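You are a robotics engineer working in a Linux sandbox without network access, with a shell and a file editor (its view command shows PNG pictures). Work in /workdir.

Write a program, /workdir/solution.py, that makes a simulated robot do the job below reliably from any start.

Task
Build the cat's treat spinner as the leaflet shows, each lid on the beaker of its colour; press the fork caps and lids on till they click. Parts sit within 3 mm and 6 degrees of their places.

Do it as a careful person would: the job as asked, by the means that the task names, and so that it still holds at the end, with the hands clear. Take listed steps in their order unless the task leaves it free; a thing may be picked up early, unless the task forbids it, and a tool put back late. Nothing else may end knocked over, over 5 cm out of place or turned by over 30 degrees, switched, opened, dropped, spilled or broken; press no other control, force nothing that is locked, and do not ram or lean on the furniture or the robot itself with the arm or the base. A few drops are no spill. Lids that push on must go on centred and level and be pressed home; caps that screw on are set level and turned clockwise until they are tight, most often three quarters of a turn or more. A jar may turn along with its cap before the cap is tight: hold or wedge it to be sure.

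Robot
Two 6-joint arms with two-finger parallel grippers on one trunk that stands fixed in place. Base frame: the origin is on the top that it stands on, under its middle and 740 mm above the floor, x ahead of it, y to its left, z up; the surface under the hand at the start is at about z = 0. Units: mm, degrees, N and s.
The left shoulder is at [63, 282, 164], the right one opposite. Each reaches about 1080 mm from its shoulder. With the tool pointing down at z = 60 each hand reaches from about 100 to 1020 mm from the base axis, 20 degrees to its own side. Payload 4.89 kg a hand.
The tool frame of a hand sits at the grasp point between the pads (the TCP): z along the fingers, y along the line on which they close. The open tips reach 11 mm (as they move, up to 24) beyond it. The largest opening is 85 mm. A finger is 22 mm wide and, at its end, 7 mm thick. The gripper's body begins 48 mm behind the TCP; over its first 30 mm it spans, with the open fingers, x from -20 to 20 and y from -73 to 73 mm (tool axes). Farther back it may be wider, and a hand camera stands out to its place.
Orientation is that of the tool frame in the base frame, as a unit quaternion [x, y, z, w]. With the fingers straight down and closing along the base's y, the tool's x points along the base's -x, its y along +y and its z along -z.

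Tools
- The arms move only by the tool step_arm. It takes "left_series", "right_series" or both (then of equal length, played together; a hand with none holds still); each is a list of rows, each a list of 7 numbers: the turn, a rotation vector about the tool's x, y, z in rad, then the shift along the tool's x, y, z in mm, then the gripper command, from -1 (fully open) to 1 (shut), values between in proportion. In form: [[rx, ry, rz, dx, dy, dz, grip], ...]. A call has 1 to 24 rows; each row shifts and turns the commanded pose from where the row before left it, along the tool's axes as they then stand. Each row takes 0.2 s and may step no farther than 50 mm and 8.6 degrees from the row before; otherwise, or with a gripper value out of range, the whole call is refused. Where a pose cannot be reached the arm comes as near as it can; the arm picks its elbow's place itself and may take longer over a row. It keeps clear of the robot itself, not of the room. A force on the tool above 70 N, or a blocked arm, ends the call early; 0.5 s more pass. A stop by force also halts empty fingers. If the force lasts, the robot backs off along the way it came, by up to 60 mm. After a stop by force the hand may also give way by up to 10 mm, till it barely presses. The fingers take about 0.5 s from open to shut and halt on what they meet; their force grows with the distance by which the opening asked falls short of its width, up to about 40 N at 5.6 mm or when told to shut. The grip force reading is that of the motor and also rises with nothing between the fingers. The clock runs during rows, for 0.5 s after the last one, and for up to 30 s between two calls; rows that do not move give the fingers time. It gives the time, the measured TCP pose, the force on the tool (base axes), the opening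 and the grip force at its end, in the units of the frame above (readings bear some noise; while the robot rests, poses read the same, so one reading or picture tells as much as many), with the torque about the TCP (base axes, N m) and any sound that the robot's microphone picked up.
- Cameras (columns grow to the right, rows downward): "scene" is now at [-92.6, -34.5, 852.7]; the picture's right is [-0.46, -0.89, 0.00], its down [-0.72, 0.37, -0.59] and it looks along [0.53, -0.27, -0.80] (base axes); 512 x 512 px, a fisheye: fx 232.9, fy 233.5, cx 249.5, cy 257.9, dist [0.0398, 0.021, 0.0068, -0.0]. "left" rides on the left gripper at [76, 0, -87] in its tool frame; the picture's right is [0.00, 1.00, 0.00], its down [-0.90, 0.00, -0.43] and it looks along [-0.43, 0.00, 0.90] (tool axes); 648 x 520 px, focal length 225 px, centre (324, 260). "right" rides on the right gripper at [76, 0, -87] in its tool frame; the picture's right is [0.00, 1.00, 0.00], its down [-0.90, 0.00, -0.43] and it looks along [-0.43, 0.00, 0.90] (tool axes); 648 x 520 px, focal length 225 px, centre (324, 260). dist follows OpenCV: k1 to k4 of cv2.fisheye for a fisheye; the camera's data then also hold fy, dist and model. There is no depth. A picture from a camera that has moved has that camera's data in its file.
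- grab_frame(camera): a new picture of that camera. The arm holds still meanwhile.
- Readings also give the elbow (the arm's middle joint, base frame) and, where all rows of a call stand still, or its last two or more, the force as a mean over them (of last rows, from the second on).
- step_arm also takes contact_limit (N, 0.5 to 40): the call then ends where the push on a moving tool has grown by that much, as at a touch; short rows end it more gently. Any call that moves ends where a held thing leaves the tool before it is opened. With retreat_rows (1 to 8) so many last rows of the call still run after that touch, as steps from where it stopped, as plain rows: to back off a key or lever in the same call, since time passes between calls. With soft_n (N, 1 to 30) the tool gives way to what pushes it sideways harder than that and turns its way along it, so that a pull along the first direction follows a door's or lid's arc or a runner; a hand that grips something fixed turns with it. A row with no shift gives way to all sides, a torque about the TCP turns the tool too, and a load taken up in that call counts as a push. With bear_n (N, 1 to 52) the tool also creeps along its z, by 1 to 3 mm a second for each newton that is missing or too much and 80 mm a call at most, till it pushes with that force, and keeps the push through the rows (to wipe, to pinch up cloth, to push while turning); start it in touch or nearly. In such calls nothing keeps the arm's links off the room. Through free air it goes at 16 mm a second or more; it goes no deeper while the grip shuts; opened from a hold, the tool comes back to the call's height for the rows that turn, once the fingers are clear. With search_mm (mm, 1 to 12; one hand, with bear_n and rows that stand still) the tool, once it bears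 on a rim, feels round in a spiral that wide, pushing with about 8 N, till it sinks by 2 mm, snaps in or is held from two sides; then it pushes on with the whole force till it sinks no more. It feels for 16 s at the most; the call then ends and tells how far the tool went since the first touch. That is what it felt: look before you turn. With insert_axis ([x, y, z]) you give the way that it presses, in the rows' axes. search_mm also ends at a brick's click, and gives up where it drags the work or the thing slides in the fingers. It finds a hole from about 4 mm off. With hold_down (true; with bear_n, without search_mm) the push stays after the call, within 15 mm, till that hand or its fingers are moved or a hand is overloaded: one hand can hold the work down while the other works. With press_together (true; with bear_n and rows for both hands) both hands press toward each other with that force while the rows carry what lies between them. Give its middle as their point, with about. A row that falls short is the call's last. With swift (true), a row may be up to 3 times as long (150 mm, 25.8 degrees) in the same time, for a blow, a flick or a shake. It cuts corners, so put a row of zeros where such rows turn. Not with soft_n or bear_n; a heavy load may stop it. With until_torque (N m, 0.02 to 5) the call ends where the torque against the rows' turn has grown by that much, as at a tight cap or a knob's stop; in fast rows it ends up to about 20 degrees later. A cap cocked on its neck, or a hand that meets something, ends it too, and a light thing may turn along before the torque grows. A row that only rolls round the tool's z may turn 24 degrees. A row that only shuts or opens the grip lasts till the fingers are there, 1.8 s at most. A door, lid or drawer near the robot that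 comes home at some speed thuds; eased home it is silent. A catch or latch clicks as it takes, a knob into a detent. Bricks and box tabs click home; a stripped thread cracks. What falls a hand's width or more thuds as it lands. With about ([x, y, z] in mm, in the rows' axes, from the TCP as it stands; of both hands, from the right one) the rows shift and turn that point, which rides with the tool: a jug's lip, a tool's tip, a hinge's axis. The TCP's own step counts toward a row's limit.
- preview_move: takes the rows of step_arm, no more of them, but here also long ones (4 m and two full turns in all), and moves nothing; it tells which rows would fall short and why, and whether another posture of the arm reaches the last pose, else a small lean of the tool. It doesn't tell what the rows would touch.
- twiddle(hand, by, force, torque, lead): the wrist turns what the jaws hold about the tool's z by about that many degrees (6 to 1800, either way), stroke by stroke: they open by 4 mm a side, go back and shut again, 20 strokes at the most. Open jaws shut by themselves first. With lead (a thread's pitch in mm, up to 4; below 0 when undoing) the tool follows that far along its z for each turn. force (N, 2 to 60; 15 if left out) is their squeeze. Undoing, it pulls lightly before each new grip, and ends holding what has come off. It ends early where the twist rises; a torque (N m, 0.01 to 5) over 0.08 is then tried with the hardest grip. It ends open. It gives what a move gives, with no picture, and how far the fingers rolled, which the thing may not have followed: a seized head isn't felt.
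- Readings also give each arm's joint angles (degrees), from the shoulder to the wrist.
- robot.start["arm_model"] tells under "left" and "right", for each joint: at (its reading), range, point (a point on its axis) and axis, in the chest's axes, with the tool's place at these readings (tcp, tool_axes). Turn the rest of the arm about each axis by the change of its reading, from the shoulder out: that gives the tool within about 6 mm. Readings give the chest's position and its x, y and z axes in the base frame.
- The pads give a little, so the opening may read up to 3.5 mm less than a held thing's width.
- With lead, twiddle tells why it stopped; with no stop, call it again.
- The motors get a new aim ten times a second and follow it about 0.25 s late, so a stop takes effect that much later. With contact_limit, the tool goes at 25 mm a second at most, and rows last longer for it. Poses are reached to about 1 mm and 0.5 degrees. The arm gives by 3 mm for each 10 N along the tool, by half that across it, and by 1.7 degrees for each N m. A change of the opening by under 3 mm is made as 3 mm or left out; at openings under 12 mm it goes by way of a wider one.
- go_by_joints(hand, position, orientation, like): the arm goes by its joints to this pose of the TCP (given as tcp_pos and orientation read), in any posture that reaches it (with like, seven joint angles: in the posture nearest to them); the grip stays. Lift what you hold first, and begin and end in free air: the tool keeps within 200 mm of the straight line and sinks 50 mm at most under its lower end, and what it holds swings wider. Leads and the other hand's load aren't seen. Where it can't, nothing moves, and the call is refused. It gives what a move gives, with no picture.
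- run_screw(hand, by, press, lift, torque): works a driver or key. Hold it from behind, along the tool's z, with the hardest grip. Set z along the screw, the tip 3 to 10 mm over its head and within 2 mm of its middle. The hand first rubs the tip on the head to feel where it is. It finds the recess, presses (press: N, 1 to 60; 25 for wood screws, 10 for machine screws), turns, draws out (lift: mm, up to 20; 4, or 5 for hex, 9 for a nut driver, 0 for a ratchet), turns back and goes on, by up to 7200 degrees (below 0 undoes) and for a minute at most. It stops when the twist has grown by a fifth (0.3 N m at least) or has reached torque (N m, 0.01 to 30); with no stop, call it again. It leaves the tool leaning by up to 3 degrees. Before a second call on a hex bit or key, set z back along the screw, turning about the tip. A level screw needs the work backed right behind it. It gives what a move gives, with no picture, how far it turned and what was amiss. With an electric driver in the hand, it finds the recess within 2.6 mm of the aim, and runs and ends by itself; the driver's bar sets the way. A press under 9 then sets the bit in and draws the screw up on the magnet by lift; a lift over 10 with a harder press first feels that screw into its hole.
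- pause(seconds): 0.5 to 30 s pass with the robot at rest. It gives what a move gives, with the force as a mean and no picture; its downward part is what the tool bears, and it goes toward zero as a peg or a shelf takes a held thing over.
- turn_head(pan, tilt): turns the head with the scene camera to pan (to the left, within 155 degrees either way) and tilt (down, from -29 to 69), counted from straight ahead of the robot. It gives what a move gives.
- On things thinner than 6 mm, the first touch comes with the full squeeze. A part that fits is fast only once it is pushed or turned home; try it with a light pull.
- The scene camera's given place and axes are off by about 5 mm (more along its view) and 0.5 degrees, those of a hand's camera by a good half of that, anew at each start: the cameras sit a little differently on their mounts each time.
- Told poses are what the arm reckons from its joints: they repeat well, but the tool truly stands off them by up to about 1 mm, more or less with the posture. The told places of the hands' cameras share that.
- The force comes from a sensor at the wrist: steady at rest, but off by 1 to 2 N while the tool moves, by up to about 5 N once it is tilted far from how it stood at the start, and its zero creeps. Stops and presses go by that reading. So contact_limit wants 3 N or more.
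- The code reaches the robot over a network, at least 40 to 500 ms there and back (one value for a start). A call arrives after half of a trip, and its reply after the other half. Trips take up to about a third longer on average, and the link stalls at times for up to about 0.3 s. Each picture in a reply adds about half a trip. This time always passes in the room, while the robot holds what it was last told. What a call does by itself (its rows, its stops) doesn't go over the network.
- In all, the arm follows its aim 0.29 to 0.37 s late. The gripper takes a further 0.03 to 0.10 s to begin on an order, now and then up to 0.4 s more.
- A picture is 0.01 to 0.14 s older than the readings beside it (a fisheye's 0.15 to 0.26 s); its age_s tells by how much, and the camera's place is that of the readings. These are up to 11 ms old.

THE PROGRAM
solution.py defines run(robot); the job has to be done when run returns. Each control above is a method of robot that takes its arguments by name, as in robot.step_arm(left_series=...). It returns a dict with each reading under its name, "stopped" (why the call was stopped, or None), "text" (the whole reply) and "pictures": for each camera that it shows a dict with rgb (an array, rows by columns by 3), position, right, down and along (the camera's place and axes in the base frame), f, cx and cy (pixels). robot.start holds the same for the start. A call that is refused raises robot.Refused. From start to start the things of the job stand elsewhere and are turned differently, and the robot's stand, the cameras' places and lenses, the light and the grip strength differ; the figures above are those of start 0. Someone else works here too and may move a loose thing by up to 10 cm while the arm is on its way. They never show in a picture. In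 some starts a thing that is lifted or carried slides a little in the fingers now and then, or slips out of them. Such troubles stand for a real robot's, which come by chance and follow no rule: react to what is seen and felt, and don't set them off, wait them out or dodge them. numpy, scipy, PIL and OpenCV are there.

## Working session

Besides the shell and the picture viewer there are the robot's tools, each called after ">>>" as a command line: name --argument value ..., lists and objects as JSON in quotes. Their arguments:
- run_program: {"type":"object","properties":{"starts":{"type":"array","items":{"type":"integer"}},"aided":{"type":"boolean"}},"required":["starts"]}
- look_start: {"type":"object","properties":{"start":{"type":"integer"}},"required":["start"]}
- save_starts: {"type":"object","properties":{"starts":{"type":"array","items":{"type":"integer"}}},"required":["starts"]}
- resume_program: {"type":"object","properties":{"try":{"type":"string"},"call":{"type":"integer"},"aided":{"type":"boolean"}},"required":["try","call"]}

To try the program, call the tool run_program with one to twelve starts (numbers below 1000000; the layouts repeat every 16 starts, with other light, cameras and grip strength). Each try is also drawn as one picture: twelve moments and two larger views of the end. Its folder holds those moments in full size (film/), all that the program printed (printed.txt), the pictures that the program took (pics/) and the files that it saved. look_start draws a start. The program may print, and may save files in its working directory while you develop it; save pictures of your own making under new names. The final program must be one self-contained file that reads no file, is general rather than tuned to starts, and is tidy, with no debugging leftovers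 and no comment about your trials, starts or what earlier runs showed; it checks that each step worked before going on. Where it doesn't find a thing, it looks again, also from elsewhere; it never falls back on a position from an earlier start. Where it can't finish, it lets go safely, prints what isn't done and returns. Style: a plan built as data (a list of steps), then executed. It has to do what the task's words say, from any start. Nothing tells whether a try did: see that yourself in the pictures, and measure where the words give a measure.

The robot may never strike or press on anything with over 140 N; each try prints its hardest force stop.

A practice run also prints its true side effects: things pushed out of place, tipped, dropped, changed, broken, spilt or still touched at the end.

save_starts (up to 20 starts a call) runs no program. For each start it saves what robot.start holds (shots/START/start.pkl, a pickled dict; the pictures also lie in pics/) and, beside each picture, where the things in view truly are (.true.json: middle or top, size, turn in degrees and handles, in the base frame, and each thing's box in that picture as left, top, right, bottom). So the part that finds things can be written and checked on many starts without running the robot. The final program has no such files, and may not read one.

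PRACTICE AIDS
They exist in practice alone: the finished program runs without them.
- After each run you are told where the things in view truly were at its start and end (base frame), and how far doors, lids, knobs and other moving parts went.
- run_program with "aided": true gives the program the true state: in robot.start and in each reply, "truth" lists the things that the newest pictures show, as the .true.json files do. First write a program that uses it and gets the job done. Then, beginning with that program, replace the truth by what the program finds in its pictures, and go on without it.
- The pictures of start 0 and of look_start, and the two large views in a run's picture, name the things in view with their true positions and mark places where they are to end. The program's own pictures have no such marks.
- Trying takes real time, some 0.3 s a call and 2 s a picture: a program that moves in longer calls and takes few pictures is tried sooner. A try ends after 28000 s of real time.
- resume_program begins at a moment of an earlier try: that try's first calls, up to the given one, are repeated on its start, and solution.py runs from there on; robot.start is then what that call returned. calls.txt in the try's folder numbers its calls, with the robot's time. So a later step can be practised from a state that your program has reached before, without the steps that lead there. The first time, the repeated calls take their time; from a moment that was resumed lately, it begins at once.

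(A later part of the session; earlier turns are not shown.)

View /workdir/runs/002_start1/pics/000_scene.png

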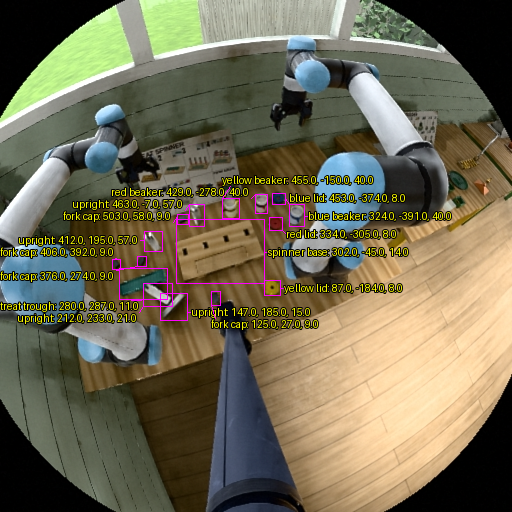

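View /workdir/runs/002_start1/pics/000_right.png

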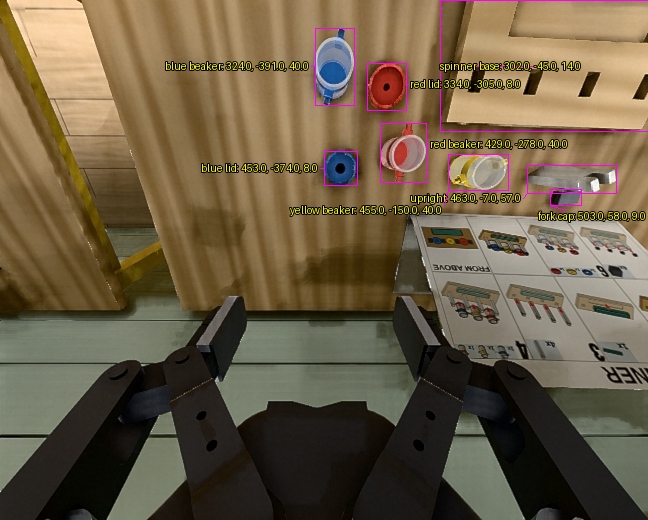

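View /workdir/runs/002_start1/pics/000_left.png

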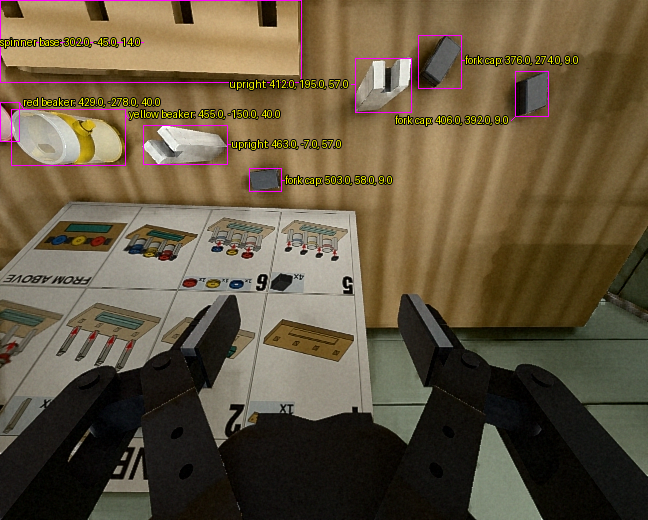

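```bash
cd /workdir; python3 -c "
import json,pickle
for s in range(16):
    d=pickle.load(open(f'shots/{s}/start.pkl','rb'))
    print('== start',s, d['left_tcp_pos'], d['right_tcp_pos'], d['head pan, tilt'], d['pictures']['scene']['position'], d['pictures']['left']['f'], d['pictures']['right']['f'], d['chest position'])
    t=json.load(open(f'shots/{s}/pics/000_scene.true.json'))
    for x in t['things']:
        print('  ',x['name'].ljust(14),x['centre'],x['size'],x['yaw'],x['tilt'],x['foot_top_z'],{k:v for k,v in x.items() if k not in ('name','centre','size','yaw','tilt','foot_top_z','box')})
"
```

```text
== start 0 [653.3, 300.2, 265.3] [655.4, -257.3, 279.4] [-27.1, 53.5] [-92.6 -34.5 852.7] 225.4 225.4 [-0.0, 0.0, 163.8]
   spinner base   [291.0, -66.0, 14.0] [320.0, 170.0, 27.0] -89.0 0 [0.0, 27.0] {}
   treat trough   [119.0, 198.0, 11.0] [200.0, 50.0, 22.0] -25.0 0 [0.0, 22.0] {}
   upright        [418.0, 67.0, 57.0] [18.0, 30.0, 113.0] 41.0 0 [0.0, 113.0] {}
   upright        [138.0, 38.0, 57.0] [18.0, 30.0, 113.0] 168.0 0 [0.0, 113.0] {}
   upright        [288.0, 281.0, 57.0] [18.0, 30.0, 113.0] -159.0 0 [0.0, 113.0] {}
   upright        [412.0, 353.0, 57.0] [18.0, 30.0, 113.0] -90.0 0 [0.0, 113.0] {}
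   red beaker     [479.0, -146.0, 40.0] [83.0, 50.0, 80.0] -104.0 0 [0.0, 80.0] {}
   yellow beaker  [410.0, -460.0, 40.0] [83.0, 50.0, 80.0] -51.0 0 [0.0, 80.0] {}
   blue beaker    [345.0, -327.0, 40.0] [83.0, 50.0, 80.0] -115.0 0 [0.0, 80.0] {}
   fork cap       [448.0, 203.0, 9.0] [24.0, 37.0, 17.0] -128.0 0 [0.0, 17.0] {}
   fork cap       [354.0, 194.0, 9.0] [24.0, 37.0, 17.0] 160.0 0 [0.0, 17.0] {}
   fork cap       [645.0, 190.0, 9.0] [24.0, 37.0, 17.0] -85.0 0 [0.0, 17.0] {}
   fork cap       [313.0, 334.0, 9.0] [24.0, 37.0, 17.0] 164.0 0 [0.0, 17.0] {}
   red lid        [440.0, -269.0, 8.0] [57.0, 57.0, 16.0] 72.0 0 [0.0, 16.0] {}
   leaflet        [644.0, -100.0, 133.0] [420.0, 193.0, 265.0] -90.0 0 [0.0, 265.0] {}
== start 1 [543.5, 136.7, 254.3] [508.7, -405.8, 353.9] [-21.1, 66.6] [-104.   -21.6  837. ] 225.4 225.4 [0.1, 0.2, 164.1]
   spinner base   [302.0, -45.0, 14.0] [320.0, 170.0, 27.0] -92.0 0 [0.0, 27.0] {}
   treat trough   [280.0, 287.0, 11.0] [200.0, 50.0, 22.0] -90.0 0 [0.0, 22.0] {}
   upright        [412.0, 195.0, 57.0] [18.0, 30.0, 113.0] -175.0 0 [0.0, 113.0] {}
   upright        [147.0, 185.0, 15.0] [18.0, 30.0, 113.0] -151.0 90 [0.0, 30.0] {}
   upright        [212.0, 233.0, 21.0] [18.0, 30.0, 113.0] 180.0 80 [0.0, 42.0] {}
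   upright        [463.0, -7.0, 57.0] [18.0, 30.0, 113.0] 34.0 0 [0.0, 113.0] {}
   red beaker     [429.0, -278.0, 40.0] [83.0, 50.0, 80.0] -3.0 0 [0.0, 80.0] {}
   yellow beaker  [455.0, -150.0, 40.0] [83.0, 50.0, 80.0] -69.0 0 [0.0, 80.0] {}
   blue beaker    [324.0, -391.0, 40.0] [83.0, 50.0, 80.0] 166.0 0 [0.0, 80.0] {}
   fork cap       [125.0, 27.0, 9.0] [24.0, 37.0, 17.0] -94.0 0 [0.0, 17.0] {}
   fork cap       [406.0, 392.0, 9.0] [24.0, 37.0, 17.0] -69.0 0 [0.0, 17.0] {}
   fork cap       [376.0, 274.0, 9.0] [24.0, 37.0, 17.0] -119.0 0 [0.0, 17.0] {}
   fork cap       [503.0, 58.0, 9.0] [24.0, 37.0, 17.0] 8.0 0 [0.0, 17.0] {}
   red lid        [334.0, -305.0, 8.0] [57.0, 57.0, 16.0] 163.0 0 [0.0, 16.0] {}
   yellow lid     [87.0, -184.0, 8.0] [57.0, 57.0, 16.0] -18.0 0 [0.0, 16.0] {}
   blue lid       [453.0, -374.0, 8.0] [57.0, 57.0, 16.0] -133.0 0 [0.0, 16.0] {}
== start 2 [611.0, 289.9, 349.4] [513.3, -225.6, 344.9] [-2.3, 59.6] [-91.2  -2.7 844.9] 225.4 225.4 [0.1, -0.0, 164.0]
   spinner base   [334.0, -48.0, 14.0] [320.0, 170.0, 27.0] -94.0 0 [0.0, 27.0] {}
   treat trough   [396.0, 245.0, 11.0] [200.0, 50.0, 22.0] -96.0 0 [0.0, 22.0] {}
   upright        [508.0, 350.0, 57.0] [18.0, 30.0, 113.0] 119.0 0 [0.0, 113.0] {}
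   upright        [144.0, 215.0, 57.0] [18.0, 30.0, 113.0] 26.0 0 [0.0, 113.0] {}
   upright        [489.0, 67.0, 57.0] [18.0, 30.0, 113.0] 11.0 0 [0.0, 113.0] {}
   upright        [496.0, 136.0, 57.0] [18.0, 30.0, 113.0] 145.0 0 [0.0, 113.0] {}
   red beaker     [436.0, -426.0, 40.0] [83.0, 50.0, 80.0] -179.0 0 [0.0, 80.0] {}
   yellow beaker  [192.0, -427.0, 40.0] [83.0, 50.0, 80.0] -99.0 0 [0.0, 80.0] {}
   blue beaker    [478.0, -547.0, 40.0] [83.0, 50.0, 80.0] -156.0 0 [0.0, 80.0] {}
   fork cap       [226.0, 278.0, 9.0] [24.0, 37.0, 17.0] 31.0 0 [0.0, 17.0] {}
   fork cap       [141.0, -64.0, 9.0] [24.0, 37.0, 17.0] -172.0 0 [0.0, 17.0] {}
   fork cap       [515.0, 467.0, 9.0] [24.0, 37.0, 17.0] -131.0 0 [0.0, 17.0] {}
   red lid        [87.0, -201.0, 8.0] [57.0, 57.0, 16.0] 53.0 0 [0.0, 16.0] {}
   yellow lid     [320.0, -377.0, 8.0] [57.0, 57.0, 16.0] 130.0 0 [0.0, 16.0] {}
   blue lid       [387.0, -273.0, 8.0] [57.0, 57.0, 16.0] 25.0 0 [0.0, 16.0] {}
   leaflet        [647.0, -32.0, 133.0] [420.0, 193.0, 265.0] -88.0 0 [0.0, 265.0] {}
== start 3 [554.3, 352.4, 264.2] [548.2, -118.6, 296.6] [-9.3, 57.9] [-90.  -11.4 847.1] 225.4 225.4 [0.2, 0.0, 164.0]
   spinner base   [310.0, -45.0, 14.0] [320.0, 170.0, 27.0] -178.0 0 [0.0, 27.0] {}
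   treat trough   [416.0, 145.0, 11.0] [200.0, 50.0, 22.0] 179.0 0 [0.0, 22.0] {}
   upright        [283.0, 285.0, 57.0] [18.0, 30.0, 113.0] 20.0 0 [0.0, 113.0] {}
   upright        [513.0, 422.0, 57.0] [18.0, 30.0, 113.0] 79.0 0 [0.0, 113.0] {}
   upright        [201.0, 320.0, 57.0] [18.0, 30.0, 113.0] -175.0 0 [0.0, 113.0] {}
   upright        [279.0, 467.0, 57.0] [18.0, 30.0, 113.0] -158.0 0 [0.0, 113.0] {}
   red beaker     [346.0, -272.0, 40.0] [83.0, 50.0, 80.0] -68.0 0 [0.0, 80.0] {}
   yellow beaker  [494.0, -490.0, 40.0] [83.0, 50.0, 80.0] -37.0 0 [0.0, 80.0] {}
   blue beaker    [156.0, -227.0, 40.0] [83.0, 50.0, 80.0] -43.0 0 [0.0, 80.0] {}
   fork cap       [275.0, 173.0, 9.0] [24.0, 37.0, 17.0] 163.0 0 [0.0, 17.0] {}
   fork cap       [464.0, 346.0, 9.0] [24.0, 37.0, 17.0] 66.0 0 [0.0, 17.0] {}
   fork cap       [403.0, 247.0, 9.0] [24.0, 37.0, 17.0] -172.0 0 [0.0, 17.0] {}
   fork cap       [455.0, 458.0, 9.0] [24.0, 37.0, 17.0] 67.0 0 [0.0, 17.0] {}
   red lid        [393.0, -574.0, 8.0] [57.0, 57.0, 16.0] -98.0 0 [0.0, 16.0] {}
   yellow lid     [250.0, -231.0, 8.0] [57.0, 57.0, 16.0] 7.0 0 [0.0, 16.0] {}
   blue lid       [231.0, -445.0, 8.0] [57.0, 57.0, 16.0] 53.0 0 [0.0, 16.0] {}
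== start 4 [605.4, 329.9, 258.0] [512.6, -227.7, 319.2] [14.3, 59.7] [-93.3  17.  844.9] 225.4 225.4 [0.0, 0.1, 163.9]
   spinner base   [332.0, 33.0, 14.0] [320.0, 170.0, 27.0] 91.0 0 [0.0, 27.0] {}
   treat trough   [80.0, 205.0, 11.0] [200.0, 50.0, 22.0] -167.0 0 [0.0, 22.0] {}
   upright        [306.0, 240.0, 57.0] [18.0, 30.0, 113.0] 55.0 0 [0.0, 113.0] {}
   upright        [397.0, 270.0, 57.0] [18.0, 30.0, 113.0] -167.0 0 [0.0, 113.0] {}
   upright        [482.0, 467.0, 57.0] [18.0, 30.0, 113.0] -91.0 0 [0.0, 113.0] {}
   upright        [463.0, 237.0, 57.0] [18.0, 30.0, 113.0] -56.0 0 [0.0, 113.0] {}
   red beaker     [615.0, -186.0, 40.0] [83.0, 50.0, 80.0] 8.0 0 [0.0, 80.0] {}
   yellow beaker  [344.0, -300.0, 40.0] [83.0, 50.0, 80.0] -138.0 0 [0.0, 80.0] {}
   blue beaker    [206.0, -504.0, 40.0] [83.0, 50.0, 80.0] -100.0 0 [0.0, 80.0] {}
   fork cap       [170.0, 36.0, 9.0] [24.0, 37.0, 17.0] 69.0 0 [0.0, 17.0] {}
   fork cap       [324.0, 409.0, 9.0] [24.0, 37.0, 17.0] -170.0 0 [0.0, 17.0] {}
   fork cap       [406.0, 395.0, 9.0] [24.0, 37.0, 17.0] -6.0 0 [0.0, 17.0] {}
   red lid        [202.0, -359.0, 8.0] [57.0, 57.0, 16.0] -172.0 0 [0.0, 16.0] {}
   yellow lid     [139.0, -84.0, 8.0] [57.0, 57.0, 16.0] 96.0 0 [0.0, 16.0] {}
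   blue lid       [360.0, -443.0, 8.0] [57.0, 57.0, 16.0] 112.0 0 [0.0, 16.0] {}
   leaflet        [637.0, 155.0, 133.0] [420.0, 193.0, 265.0] -85.0 0 [0.0, 265.0] {}
== start 5 [635.0, 390.2, 259.1] [527.1, -190.9, 261.8] [20.4, 68.8] [-106.4   20.   834.8] 225.4 225.4 [-0.0, -0.1, 164.0]
   spinner base   [301.0, 41.0, 14.0] [320.0, 170.0, 27.0] -89.0 0 [0.0, 27.0] {}
   treat trough   [536.0, 387.0, 11.0] [200.0, 50.0, 22.0] -20.0 0 [0.0, 22.0] {}
   upright        [249.0, 247.0, 57.0] [18.0, 30.0, 113.0] 65.0 0 [0.0, 113.0] {}
   upright        [509.0, 259.0, 57.0] [18.0, 30.0, 113.0] 51.0 0 [0.0, 113.0] {}
   red beaker     [407.0, -303.0, 40.0] [83.0, 50.0, 80.0] 163.0 0 [0.0, 80.0] {}
   yellow beaker  [454.0, -92.0, 40.0] [83.0, 50.0, 80.0] -81.0 0 [0.0, 80.0] {}
   blue beaker    [354.0, -481.0, 40.0] [83.0, 50.0, 80.0] -132.0 0 [0.0, 80.0] {}
   fork cap       [137.0, 103.0, 9.0] [24.0, 37.0, 17.0] -47.0 0 [0.0, 17.0] {}
   fork cap       [478.0, 205.0, 9.0] [24.0, 37.0, 17.0] 143.0 0 [0.0, 17.0] {}
   fork cap       [413.0, 480.0, 9.0] [24.0, 37.0, 17.0] 99.0 0 [0.0, 17.0] {}
   red lid        [265.0, -236.0, 8.0] [57.0, 57.0, 16.0] 162.0 0 [0.0, 16.0] {}
   yellow lid     [125.0, -255.0, 8.0] [57.0, 57.0, 16.0] 92.0 0 [0.0, 16.0] {}
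   blue lid       [542.0, -379.0, 8.0] [57.0, 57.0, 16.0] 177.0 0 [0.0, 16.0] {}
   leaflet        [624.0, -27.0, 133.0] [420.0, 193.0, 265.0] -89.0 0 [0.0, 265.0] {}
== start 6 [552.2, 242.7, 313.5] [536.2, -164.2, 329.7] [-20.8, 62.9] [-99.3 -23.  841.1] 225.4 225.4 [-0.1, 0.1, 164.2]
   spinner base   [253.0, -45.0, 14.0] [320.0, 170.0, 27.0] -91.0 0 [0.0, 27.0] {}
   treat trough   [333.0, 275.0, 11.0] [200.0, 50.0, 22.0] -87.0 0 [0.0, 22.0] {}
   upright        [557.0, 343.0, 57.0] [18.0, 30.0, 113.0] 41.0 0 [0.0, 113.0] {}
   upright        [482.0, 7.0, 57.0] [18.0, 30.0, 113.0] 77.0 0 [0.0, 113.0] {}
   upright        [416.0, 194.0, 57.0] [18.0, 30.0, 113.0] -1.0 0 [0.0, 113.0] {}
   upright        [202.0, 335.0, 57.0] [18.0, 30.0, 113.0] -76.0 0 [0.0, 113.0] {}
   red beaker     [476.0, -79.0, 40.0] [83.0, 50.0, 80.0] 114.0 0 [0.0, 80.0] {}
   yellow beaker  [356.0, -297.0, 40.0] [83.0, 50.0, 80.0] 127.0 0 [0.0, 80.0] {}
   blue beaker    [485.0, -243.0, 40.0] [83.0, 50.0, 80.0] 145.0 0 [0.0, 80.0] {}
   fork cap       [425.0, 378.0, 9.0] [24.0, 37.0, 17.0] 37.0 0 [0.0, 17.0] {}
   fork cap       [63.0, 69.0, 9.0] [24.0, 37.0, 17.0] 117.0 0 [0.0, 17.0] {}
   yellow lid     [187.0, -289.0, 8.0] [57.0, 57.0, 16.0] 1.0 0 [0.0, 16.0] {}
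   blue lid       [384.0, -481.0, 8.0] [57.0, 57.0, 16.0] -129.0 0 [0.0, 16.0] {}
   leaflet        [646.0, -32.0, 133.0] [420.0, 193.0, 265.0] -90.0 0 [0.0, 265.0] {}
== start 7 [544.6, 133.6, 279.5] [529.5, -300.7, 335.6] [9.9, 68.8] [-103.7    9.8  834.9] 225.4 225.4 [0.0, -0.0, 164.1]
   spinner base   [230.0, -121.0, 14.0] [320.0, 170.0, 27.0] 84.0 0 [0.0, 27.0] {}
   treat trough   [404.0, 191.0, 11.0] [200.0, 50.0, 22.0] -97.0 0 [0.0, 22.0] {}
   upright        [289.0, 139.0, 57.0] [18.0, 30.0, 113.0] -10.0 0 [0.0, 113.0] {}
   upright        [270.0, 339.0, 57.0] [18.0, 30.0, 113.0] 170.0 0 [0.0, 113.0] {}
   upright        [255.0, 287.0, 57.0] [18.0, 30.0, 113.0] -83.0 0 [0.0, 113.0] {}
   upright        [314.0, 410.0, 57.0] [18.0, 30.0, 113.0] -36.0 0 [0.0, 113.0] {}
   red beaker     [396.0, -231.0, 40.0] [83.0, 50.0, 80.0] -56.0 0 [0.0, 80.0] {}
   yellow beaker  [389.0, -368.0, 40.0] [83.0, 50.0, 80.0] 82.0 0 [0.0, 80.0] {}
   blue beaker    [429.0, -491.0, 40.0] [83.0, 50.0, 80.0] -105.0 0 [0.0, 80.0] {}
   fork cap       [202.0, 142.0, 9.0] [24.0, 37.0, 17.0] -68.0 0 [0.0, 17.0] {}
   fork cap       [518.0, 270.0, 9.0] [24.0, 37.0, 17.0] 142.0 0 [0.0, 17.0] {}
   fork cap       [405.0, 41.0, 9.0] [24.0, 37.0, 17.0] -48.0 0 [0.0, 17.0] {}
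   fork cap       [48.0, 238.0, 9.0] [24.0, 37.0, 17.0] 8.0 0 [0.0, 17.0] {}
   red lid        [428.0, -121.0, 8.0] [57.0, 57.0, 16.0] -23.0 0 [0.0, 16.0] {}
   yellow lid     [340.0, -512.0, 8.0] [57.0, 57.0, 16.0] 5.0 0 [0.0, 16.0] {}
   blue lid       [201.0, -394.0, 8.0] [57.0, 57.0, 16.0] -147.0 0 [0.0, 16.0] {}
== start 8 [560.3, 31.9, 327.4] [495.1, -475.2, 331.5] [-19.3, 58.8] [-94.  -23.2 845.9] 225.4 225.4 [-0.1, -0.1, 164.0]
   spinner base   [298.0, -182.0, 14.0] [320.0, 170.0, 27.0] -27.0 0 [0.0, 27.0] {}
   treat trough   [416.0, 170.0, 11.0] [200.0, 50.0, 22.0] -74.0 0 [0.0, 22.0] {}
   upright        [278.0, 202.0, 57.0] [18.0, 30.0, 113.0] -87.0 0 [0.0, 113.0] {}
   upright        [541.0, 17.0, 57.0] [18.0, 30.0, 113.0] -8.0 0 [0.0, 113.0] {}
   upright        [316.0, 263.0, 57.0] [18.0, 30.0, 113.0] 172.0 0 [0.0, 113.0] {}
   upright        [450.0, 347.0, 57.0] [18.0, 30.0, 113.0] 89.0 0 [0.0, 113.0] {}
   red beaker     [446.0, -407.0, 40.0] [83.0, 50.0, 80.0] -56.0 0 [0.0, 80.0] {}
   yellow beaker  [348.0, -393.0, 40.0] [83.0, 50.0, 80.0] 106.0 0 [0.0, 80.0] {}
   blue beaker    [495.0, -556.0, 40.0] [83.0, 50.0, 80.0] -124.0 0 [0.0, 80.0] {}
   fork cap       [270.0, 9.0, 9.0] [24.0, 37.0, 17.0] -50.0 0 [0.0, 17.0] {}
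   fork cap       [523.0, 214.0, 9.0] [24.0, 37.0, 17.0] 156.0 0 [0.0, 17.0] {}
   fork cap       [272.0, 97.0, 9.0] [24.0, 37.0, 17.0] 75.0 0 [0.0, 17.0] {}
   fork cap       [387.0, 354.0, 9.0] [24.0, 37.0, 17.0] -76.0 0 [0.0, 17.0] {}
   blue lid       [336.0, -563.0, 8.0] [57.0, 57.0, 16.0] 42.0 0 [0.0, 16.0] {}
   leaflet        [647.0, -235.0, 133.0] [420.0, 193.0, 265.0] -94.0 0 [0.0, 265.0] {}
== start 9 [557.8, 62.2, 282.5] [628.0, -468.7, 280.9] [-3.3, 50.2] [-81.   -4.4 857.2] 225.4 225.4 [-0.1, -0.0, 163.8]
   spinner base   [275.0, -136.0, 14.0] [320.0, 170.0, 27.0] 170.0 0 [0.0, 27.0] {}
   treat trough   [289.0, 302.0, 11.0] [200.0, 50.0, 22.0] -63.0 0 [0.0, 22.0] {}
   upright        [438.0, 64.0, 57.0] [18.0, 30.0, 113.0] 113.0 0 [0.0, 113.0] {}
   upright        [495.0, -150.0, 57.0] [18.0, 30.0, 113.0] -125.0 0 [0.0, 113.0] {}
   upright        [139.0, 15.0, 57.0] [18.0, 30.0, 113.0] 11.0 0 [0.0, 113.0] {}
   upright        [449.0, 227.0, 57.0] [18.0, 30.0, 113.0] -86.0 0 [0.0, 113.0] {}
   red beaker     [535.0, -328.0, 40.0] [83.0, 50.0, 80.0] -143.0 0 [0.0, 80.0] {}
   yellow beaker  [413.0, -352.0, 40.0] [83.0, 50.0, 80.0] -83.0 0 [0.0, 80.0] {}
   blue beaker    [513.0, -450.0, 40.0] [83.0, 50.0, 80.0] 92.0 0 [0.0, 80.0] {}
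   fork cap       [414.0, 161.0, 9.0] [24.0, 37.0, 17.0] -100.0 0 [0.0, 17.0] {}
   fork cap       [518.0, 422.0, 9.0] [24.0, 37.0, 17.0] -103.0 0 [0.0, 17.0] {}
   fork cap       [256.0, 59.0, 9.0] [24.0, 37.0, 17.0] 61.0 0 [0.0, 17.0] {}
   fork cap       [473.0, 145.0, 9.0] [24.0, 37.0, 17.0] -148.0 0 [0.0, 17.0] {}
   red lid        [193.0, -522.0, 8.0] [57.0, 57.0, 16.0] 51.0 0 [0.0, 16.0] {}
   leaflet        [636.0, -29.0, 133.0] [420.0, 193.0, 265.0] -88.0 0 [0.0, 265.0] {}
== start 10 [558.0, 56.7, 295.6] [561.9, -480.2, 275.3] [12.3, 68.8] [-104.1   12.2  834.9] 225.4 225.4 [0.0, -0.0, 163.9]
   spinner base   [285.0, -114.0, 14.0] [320.0, 170.0, 27.0] -2.0 0 [0.0, 27.0] {}
   treat trough   [497.0, 358.0, 11.0] [200.0, 50.0, 22.0] -4.0 0 [0.0, 22.0] {}
   upright        [476.0, 136.0, 57.0] [18.0, 30.0, 113.0] 78.0 0 [0.0, 113.0] {}
   upright        [171.0, 54.0, 57.0] [18.0, 30.0, 113.0] -89.0 0 [0.0, 113.0] {}
   upright        [275.0, 300.0, 57.0] [18.0, 30.0, 113.0] -174.0 0 [0.0, 113.0] {}
   upright        [194.0, 199.0, 57.0] [18.0, 30.0, 113.0] -70.0 0 [0.0, 113.0] {}
   red beaker     [466.0, -361.0, 40.0] [83.0, 50.0, 80.0] -126.0 0 [0.0, 80.0] {}
   yellow beaker  [258.0, -312.0, 40.0] [83.0, 50.0, 80.0] -59.0 0 [0.0, 80.0] {}
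   blue beaker    [468.0, -528.0, 40.0] [83.0, 50.0, 80.0] -128.0 0 [0.0, 80.0] {}
   fork cap       [309.0, 201.0, 9.0] [24.0, 37.0, 17.0] -113.0 0 [0.0, 17.0] {}
   fork cap       [244.0, 46.0, 9.0] [24.0, 37.0, 17.0] 178.0 0 [0.0, 17.0] {}
   fork cap       [500.0, 206.0, 9.0] [24.0, 37.0, 17.0] -29.0 0 [0.0, 17.0] {}
   fork cap       [350.0, 136.0, 9.0] [24.0, 37.0, 17.0] 2.0 0 [0.0, 17.0] {}
   red lid        [310.0, -447.0, 8.0] [57.0, 57.0, 16.0] 79.0 0 [0.0, 16.0] {}
   yellow lid     [370.0, -360.0, 8.0] [57.0, 57.0, 16.0] 80.0 0 [0.0, 16.0] {}
   leaflet        [661.0, -37.0, 133.0] [420.0, 193.0, 265.0] -91.0 0 [0.0, 265.0] {}
== start 11 [627.8, 433.7, 255.7] [554.8, -80.0, 258.6] [3.8, 68.8] [-103.     3.8  834.9] 225.4 225.4 [0.1, 0.0, 164.0]
   spinner base   [299.0, 64.0, 14.0] [320.0, 170.0, 27.0] -90.0 0 [0.0, 27.0] {}
   treat trough   [305.0, 399.0, 11.0] [200.0, 50.0, 22.0] -91.0 0 [0.0, 22.0] {}
   upright        [439.0, 369.0, 57.0] [18.0, 30.0, 113.0] 71.0 0 [0.0, 113.0] {}
   upright        [512.0, 582.0, 57.0] [18.0, 30.0, 113.0] 2.0 0 [0.0, 113.0] {}
   upright        [111.0, 131.0, 57.0] [18.0, 30.0, 113.0] 139.0 0 [0.0, 113.0] {}
   red beaker     [540.0, -209.0, 40.0] [83.0, 50.0, 80.0] -28.0 0 [0.0, 80.0] {}
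   yellow beaker  [462.0, 45.0, 40.0] [83.0, 50.0, 80.0] -61.0 0 [0.0, 80.0] {}
   blue beaker    [489.0, -322.0, 40.0] [83.0, 50.0, 80.0] -177.0 0 [0.0, 80.0] {}
   fork cap       [462.0, 305.0, 9.0] [24.0, 37.0, 17.0] -126.0 0 [0.0, 17.0] {}
   fork cap       [495.0, 171.0, 9.0] [24.0, 37.0, 17.0] -6.0 0 [0.0, 17.0] {}
   fork cap       [91.0, 198.0, 9.0] [24.0, 37.0, 17.0] 3.0 0 [0.0, 17.0] {}
   red lid        [135.0, -172.0, 8.0] [57.0, 57.0, 16.0] 37.0 0 [0.0, 16.0] {}
   yellow lid     [326.0, -269.0, 8.0] [57.0, 57.0, 16.0] 16.0 0 [0.0, 16.0] {}
   blue lid       [414.0, -424.0, 8.0] [57.0, 57.0, 16.0] 123.0 0 [0.0, 16.0] {}
   leaflet        [638.0, 111.0, 133.0] [420.0, 193.0, 265.0] -86.0 0 [0.0, 265.0] {}
== start 12 [539.7, 285.0, 265.7] [591.7, -266.9, 255.4] [21.8, 65.5] [-102.8   22.9  838.3] 225.4 225.4 [-0.0, -0.1, 164.0]
   spinner base   [311.0, -27.0, 14.0] [320.0, 170.0, 27.0] -89.0 0 [0.0, 27.0] {}
   treat trough   [539.0, 247.0, 11.0] [200.0, 50.0, 22.0] 0.0 0 [0.0, 22.0] {}
   upright        [189.0, 318.0, 57.0] [18.0, 30.0, 113.0] -171.0 0 [0.0, 113.0] {}
   upright        [384.0, 210.0, 57.0] [18.0, 30.0, 113.0] 26.0 0 [0.0, 113.0] {}
   upright        [344.0, 450.0, 57.0] [18.0, 30.0, 113.0] 171.0 0 [0.0, 113.0] {}
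   upright        [102.0, 172.0, 57.0] [18.0, 30.0, 113.0] -114.0 0 [0.0, 113.0] {}
   red beaker     [464.0, -17.0, 40.0] [83.0, 50.0, 80.0] -32.0 0 [0.0, 80.0] {}
   yellow beaker  [564.0, -362.0, 40.0] [83.0, 50.0, 80.0] 66.0 0 [0.0, 80.0] {}
   blue beaker    [452.0, -433.0, 40.0] [83.0, 50.0, 80.0] -160.0 0 [0.0, 80.0] {}
   fork cap       [111.0, 18.0, 9.0] [24.0, 37.0, 17.0] -165.0 0 [0.0, 17.0] {}
   fork cap       [320.0, 216.0, 9.0] [24.0, 37.0, 17.0] -65.0 0 [0.0, 17.0] {}
   fork cap       [459.0, 325.0, 9.0] [24.0, 37.0, 17.0] -82.0 0 [0.0, 17.0] {}
   fork cap       [105.0, 111.0, 9.0] [24.0, 37.0, 17.0] -82.0 0 [0.0, 17.0] {}
   red lid        [316.0, -355.0, 8.0] [57.0, 57.0, 16.0] 106.0 0 [0.0, 16.0] {}
   yellow lid     [205.0, -364.0, 8.0] [57.0, 57.0, 16.0] -105.0 0 [0.0, 16.0] {}
   blue lid       [468.0, -290.0, 8.0] [57.0, 57.0, 16.0] -93.0 0 [0.0, 16.0] {}
== start 13 [485.9, 281.9, 276.4] [653.4, -282.2, 271.9] [-3.4, 64.8] [-97.7  -3.8 839. ] 225.4 225.4 [0.1, -0.1, 163.9]
   spinner base   [240.0, 32.0, 14.0] [320.0, 170.0, 27.0] 146.0 0 [0.0, 27.0] {}
   treat trough   [284.0, 556.0, 11.0] [200.0, 50.0, 22.0] 154.0 0 [0.0, 22.0] {}
   upright        [508.0, 467.0, 57.0] [18.0, 30.0, 113.0] -145.0 0 [0.0, 113.0] {}
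   upright        [212.0, 244.0, 57.0] [18.0, 30.0, 113.0] 39.0 0 [0.0, 113.0] {}
   upright        [543.0, 413.0, 57.0] [18.0, 30.0, 113.0] -55.0 0 [0.0, 113.0] {}
   upright        [151.0, 264.0, 57.0] [18.0, 30.0, 113.0] 21.0 0 [0.0, 113.0] {}
   red beaker     [203.0, -309.0, 40.0] [83.0, 50.0, 80.0] 123.0 0 [0.0, 80.0] {}
   yellow beaker  [572.0, -154.0, 40.0] [83.0, 50.0, 80.0] -91.0 0 [0.0, 80.0] {}
   blue beaker    [584.0, -269.0, 40.0] [83.0, 50.0, 80.0] 156.0 0 [0.0, 80.0] {}
   fork cap       [450.0, 287.0, 9.0] [24.0, 37.0, 17.0] 151.0 0 [0.0, 17.0] {}
   fork cap       [292.0, 425.0, 9.0] [24.0, 37.0, 17.0] -121.0 0 [0.0, 17.0] {}
   fork cap       [267.0, 343.0, 9.0] [24.0, 37.0, 17.0] 2.0 0 [0.0, 17.0] {}
   fork cap       [185.0, 352.0, 9.0] [24.0, 37.0, 17.0] -124.0 0 [0.0, 17.0] {}
   red lid        [256.0, -190.0, 8.0] [57.0, 57.0, 16.0] 77.0 0 [0.0, 16.0] {}
   yellow lid     [368.0, -188.0, 8.0] [57.0, 57.0, 16.0] 99.0 0 [0.0, 16.0] {}
   blue lid       [415.0, -352.0, 8.0] [57.0, 57.0, 16.0] -82.0 0 [0.0, 16.0] {}
== start 14 [529.7, 331.2, 282.4] [546.8, -124.0, 290.7] [-18.2, 50.0] [-84.7 -24.7 857.4] 225.4 225.4 [-0.0, -0.0, 164.1]
   spinner base   [262.0, 70.0, 14.0] [320.0, 170.0, 27.0] -89.0 0 [0.0, 27.0] {}
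   treat trough   [340.0, 542.0, 11.0] [200.0, 50.0, 22.0] 176.0 0 [0.0, 22.0] {}
   upright        [583.0, 412.0, 57.0] [18.0, 30.0, 113.0] 37.0 0 [0.0, 113.0] {}
   upright        [392.0, 200.0, 57.0] [18.0, 30.0, 113.0] 140.0 0 [0.0, 113.0] {}
   upright        [469.0, 54.0, 57.0] [18.0, 30.0, 113.0] -129.0 0 [0.0, 113.0] {}
   upright        [200.0, 306.0, 57.0] [18.0, 30.0, 113.0] -171.0 0 [0.0, 113.0] {}
   red beaker     [260.0, -455.0, 40.0] [83.0, 50.0, 80.0] -39.0 0 [0.0, 80.0] {}
   yellow beaker  [183.0, -191.0, 40.0] [83.0, 50.0, 80.0] 176.0 0 [0.0, 80.0] {}
   blue beaker    [445.0, -305.0, 40.0] [83.0, 50.0, 80.0] -48.0 0 [0.0, 80.0] {}
   fork cap       [370.0, 290.0, 9.0] [24.0, 37.0, 17.0] 54.0 0 [0.0, 17.0] {}
   fork cap       [372.0, 384.0, 9.0] [24.0, 37.0, 17.0] 1.0 0 [0.0, 17.0] {}
   fork cap       [229.0, 409.0, 9.0] [24.0, 37.0, 17.0] 45.0 0 [0.0, 17.0] {}
   fork cap       [460.0, 424.0, 9.0] [24.0, 37.0, 17.0] 125.0 0 [0.0, 17.0] {}
   red lid        [425.0, -158.0, 8.0] [57.0, 57.0, 16.0] -117.0 0 [0.0, 16.0] {}
   yellow lid     [151.0, -313.0, 8.0] [57.0, 57.0, 16.0] -128.0 0 [0.0, 16.0] {}
   blue lid       [246.0, -313.0, 8.0] [57.0, 57.0, 16.0] -23.0 0 [0.0, 16.0] {}
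== start 15 [382.3, -66.8, 288.8] [250.5, -297.6, 342.3] [-3.8, 68.8] [-102.9   -3.7  834.8] 225.4 225.4 [-0.0, 0.1, 164.0]
   spinner base   [65.0, -155.0, 14.0] [320.0, 170.0, 27.0] 178.0 0 [0.0, 27.0] {}
   treat trough   [372.0, 310.0, 11.0] [200.0, 50.0, 22.0] -149.0 0 [0.0, 22.0] {}
   upright        [311.0, -171.0, 57.0] [18.0, 30.0, 113.0] 63.0 0 [0.0, 113.0] {}
   upright        [429.0, 95.0, 57.0] [18.0, 30.0, 113.0] 177.0 0 [0.0, 113.0] {}
   upright        [344.0, 177.0, 57.0] [18.0, 30.0, 113.0] 158.0 0 [0.0, 113.0] {}
   upright        [162.0, 207.0, 57.0] [18.0, 30.0, 113.0] 75.0 0 [0.0, 113.0] {}
   red beaker     [337.0, -457.0, 40.0] [83.0, 50.0, 80.0] -9.0 0 [0.0, 80.0] {}
   yellow beaker  [167.0, -318.0, 40.0] [83.0, 50.0, 80.0] -19.0 0 [0.0, 80.0] {}
   blue beaker    [160.0, -663.0, 40.0] [83.0, 50.0, 80.0] 110.0 0 [0.0, 80.0] {}
   fork cap       [36.0, 173.0, 9.0] [24.0, 37.0, 17.0] -6.0 0 [0.0, 17.0] {}
   fork cap       [127.0, 15.0, 9.0] [24.0, 37.0, 17.0] -111.0 0 [0.0, 17.0] {}
   fork cap       [309.0, -111.0, 9.0] [24.0, 37.0, 17.0] -79.0 0 [0.0, 17.0] {}
   fork cap       [344.0, -55.0, 9.0] [24.0, 37.0, 17.0] 21.0 0 [0.0, 17.0] {}
   red lid        [-64.0, -359.0, 8.0] [57.0, 57.0, 16.0] 30.0 0 [0.0, 16.0] {}
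   yellow lid     [269.0, -553.0, 8.0] [57.0, 57.0, 16.0] 41.0 0 [0.0, 16.0] {}
   blue lid       [12.0, -668.0, 8.0] [57.0, 57.0, 16.0] 114.0 0 [0.0, 16.0] {}
```

```bash
cd /workdir; mkdir -p view; python3 -c "
import cv2,numpy as np
for k in range(4):
    ims=[cv2.resize(cv2.imread(f'shots/{s}/pics/000_scene.png'),None,fx=1.5,fy=1.5,interpolation=cv2.INTER_CUBIC) for s in range(4*k,4*k+4)]
    cv2.imwrite(f'view/scenes{k}.png',np.vstack([np.hstack(ims[:2]),np.hstack(ims[2:])]))
"
```

```text
(no output)
```

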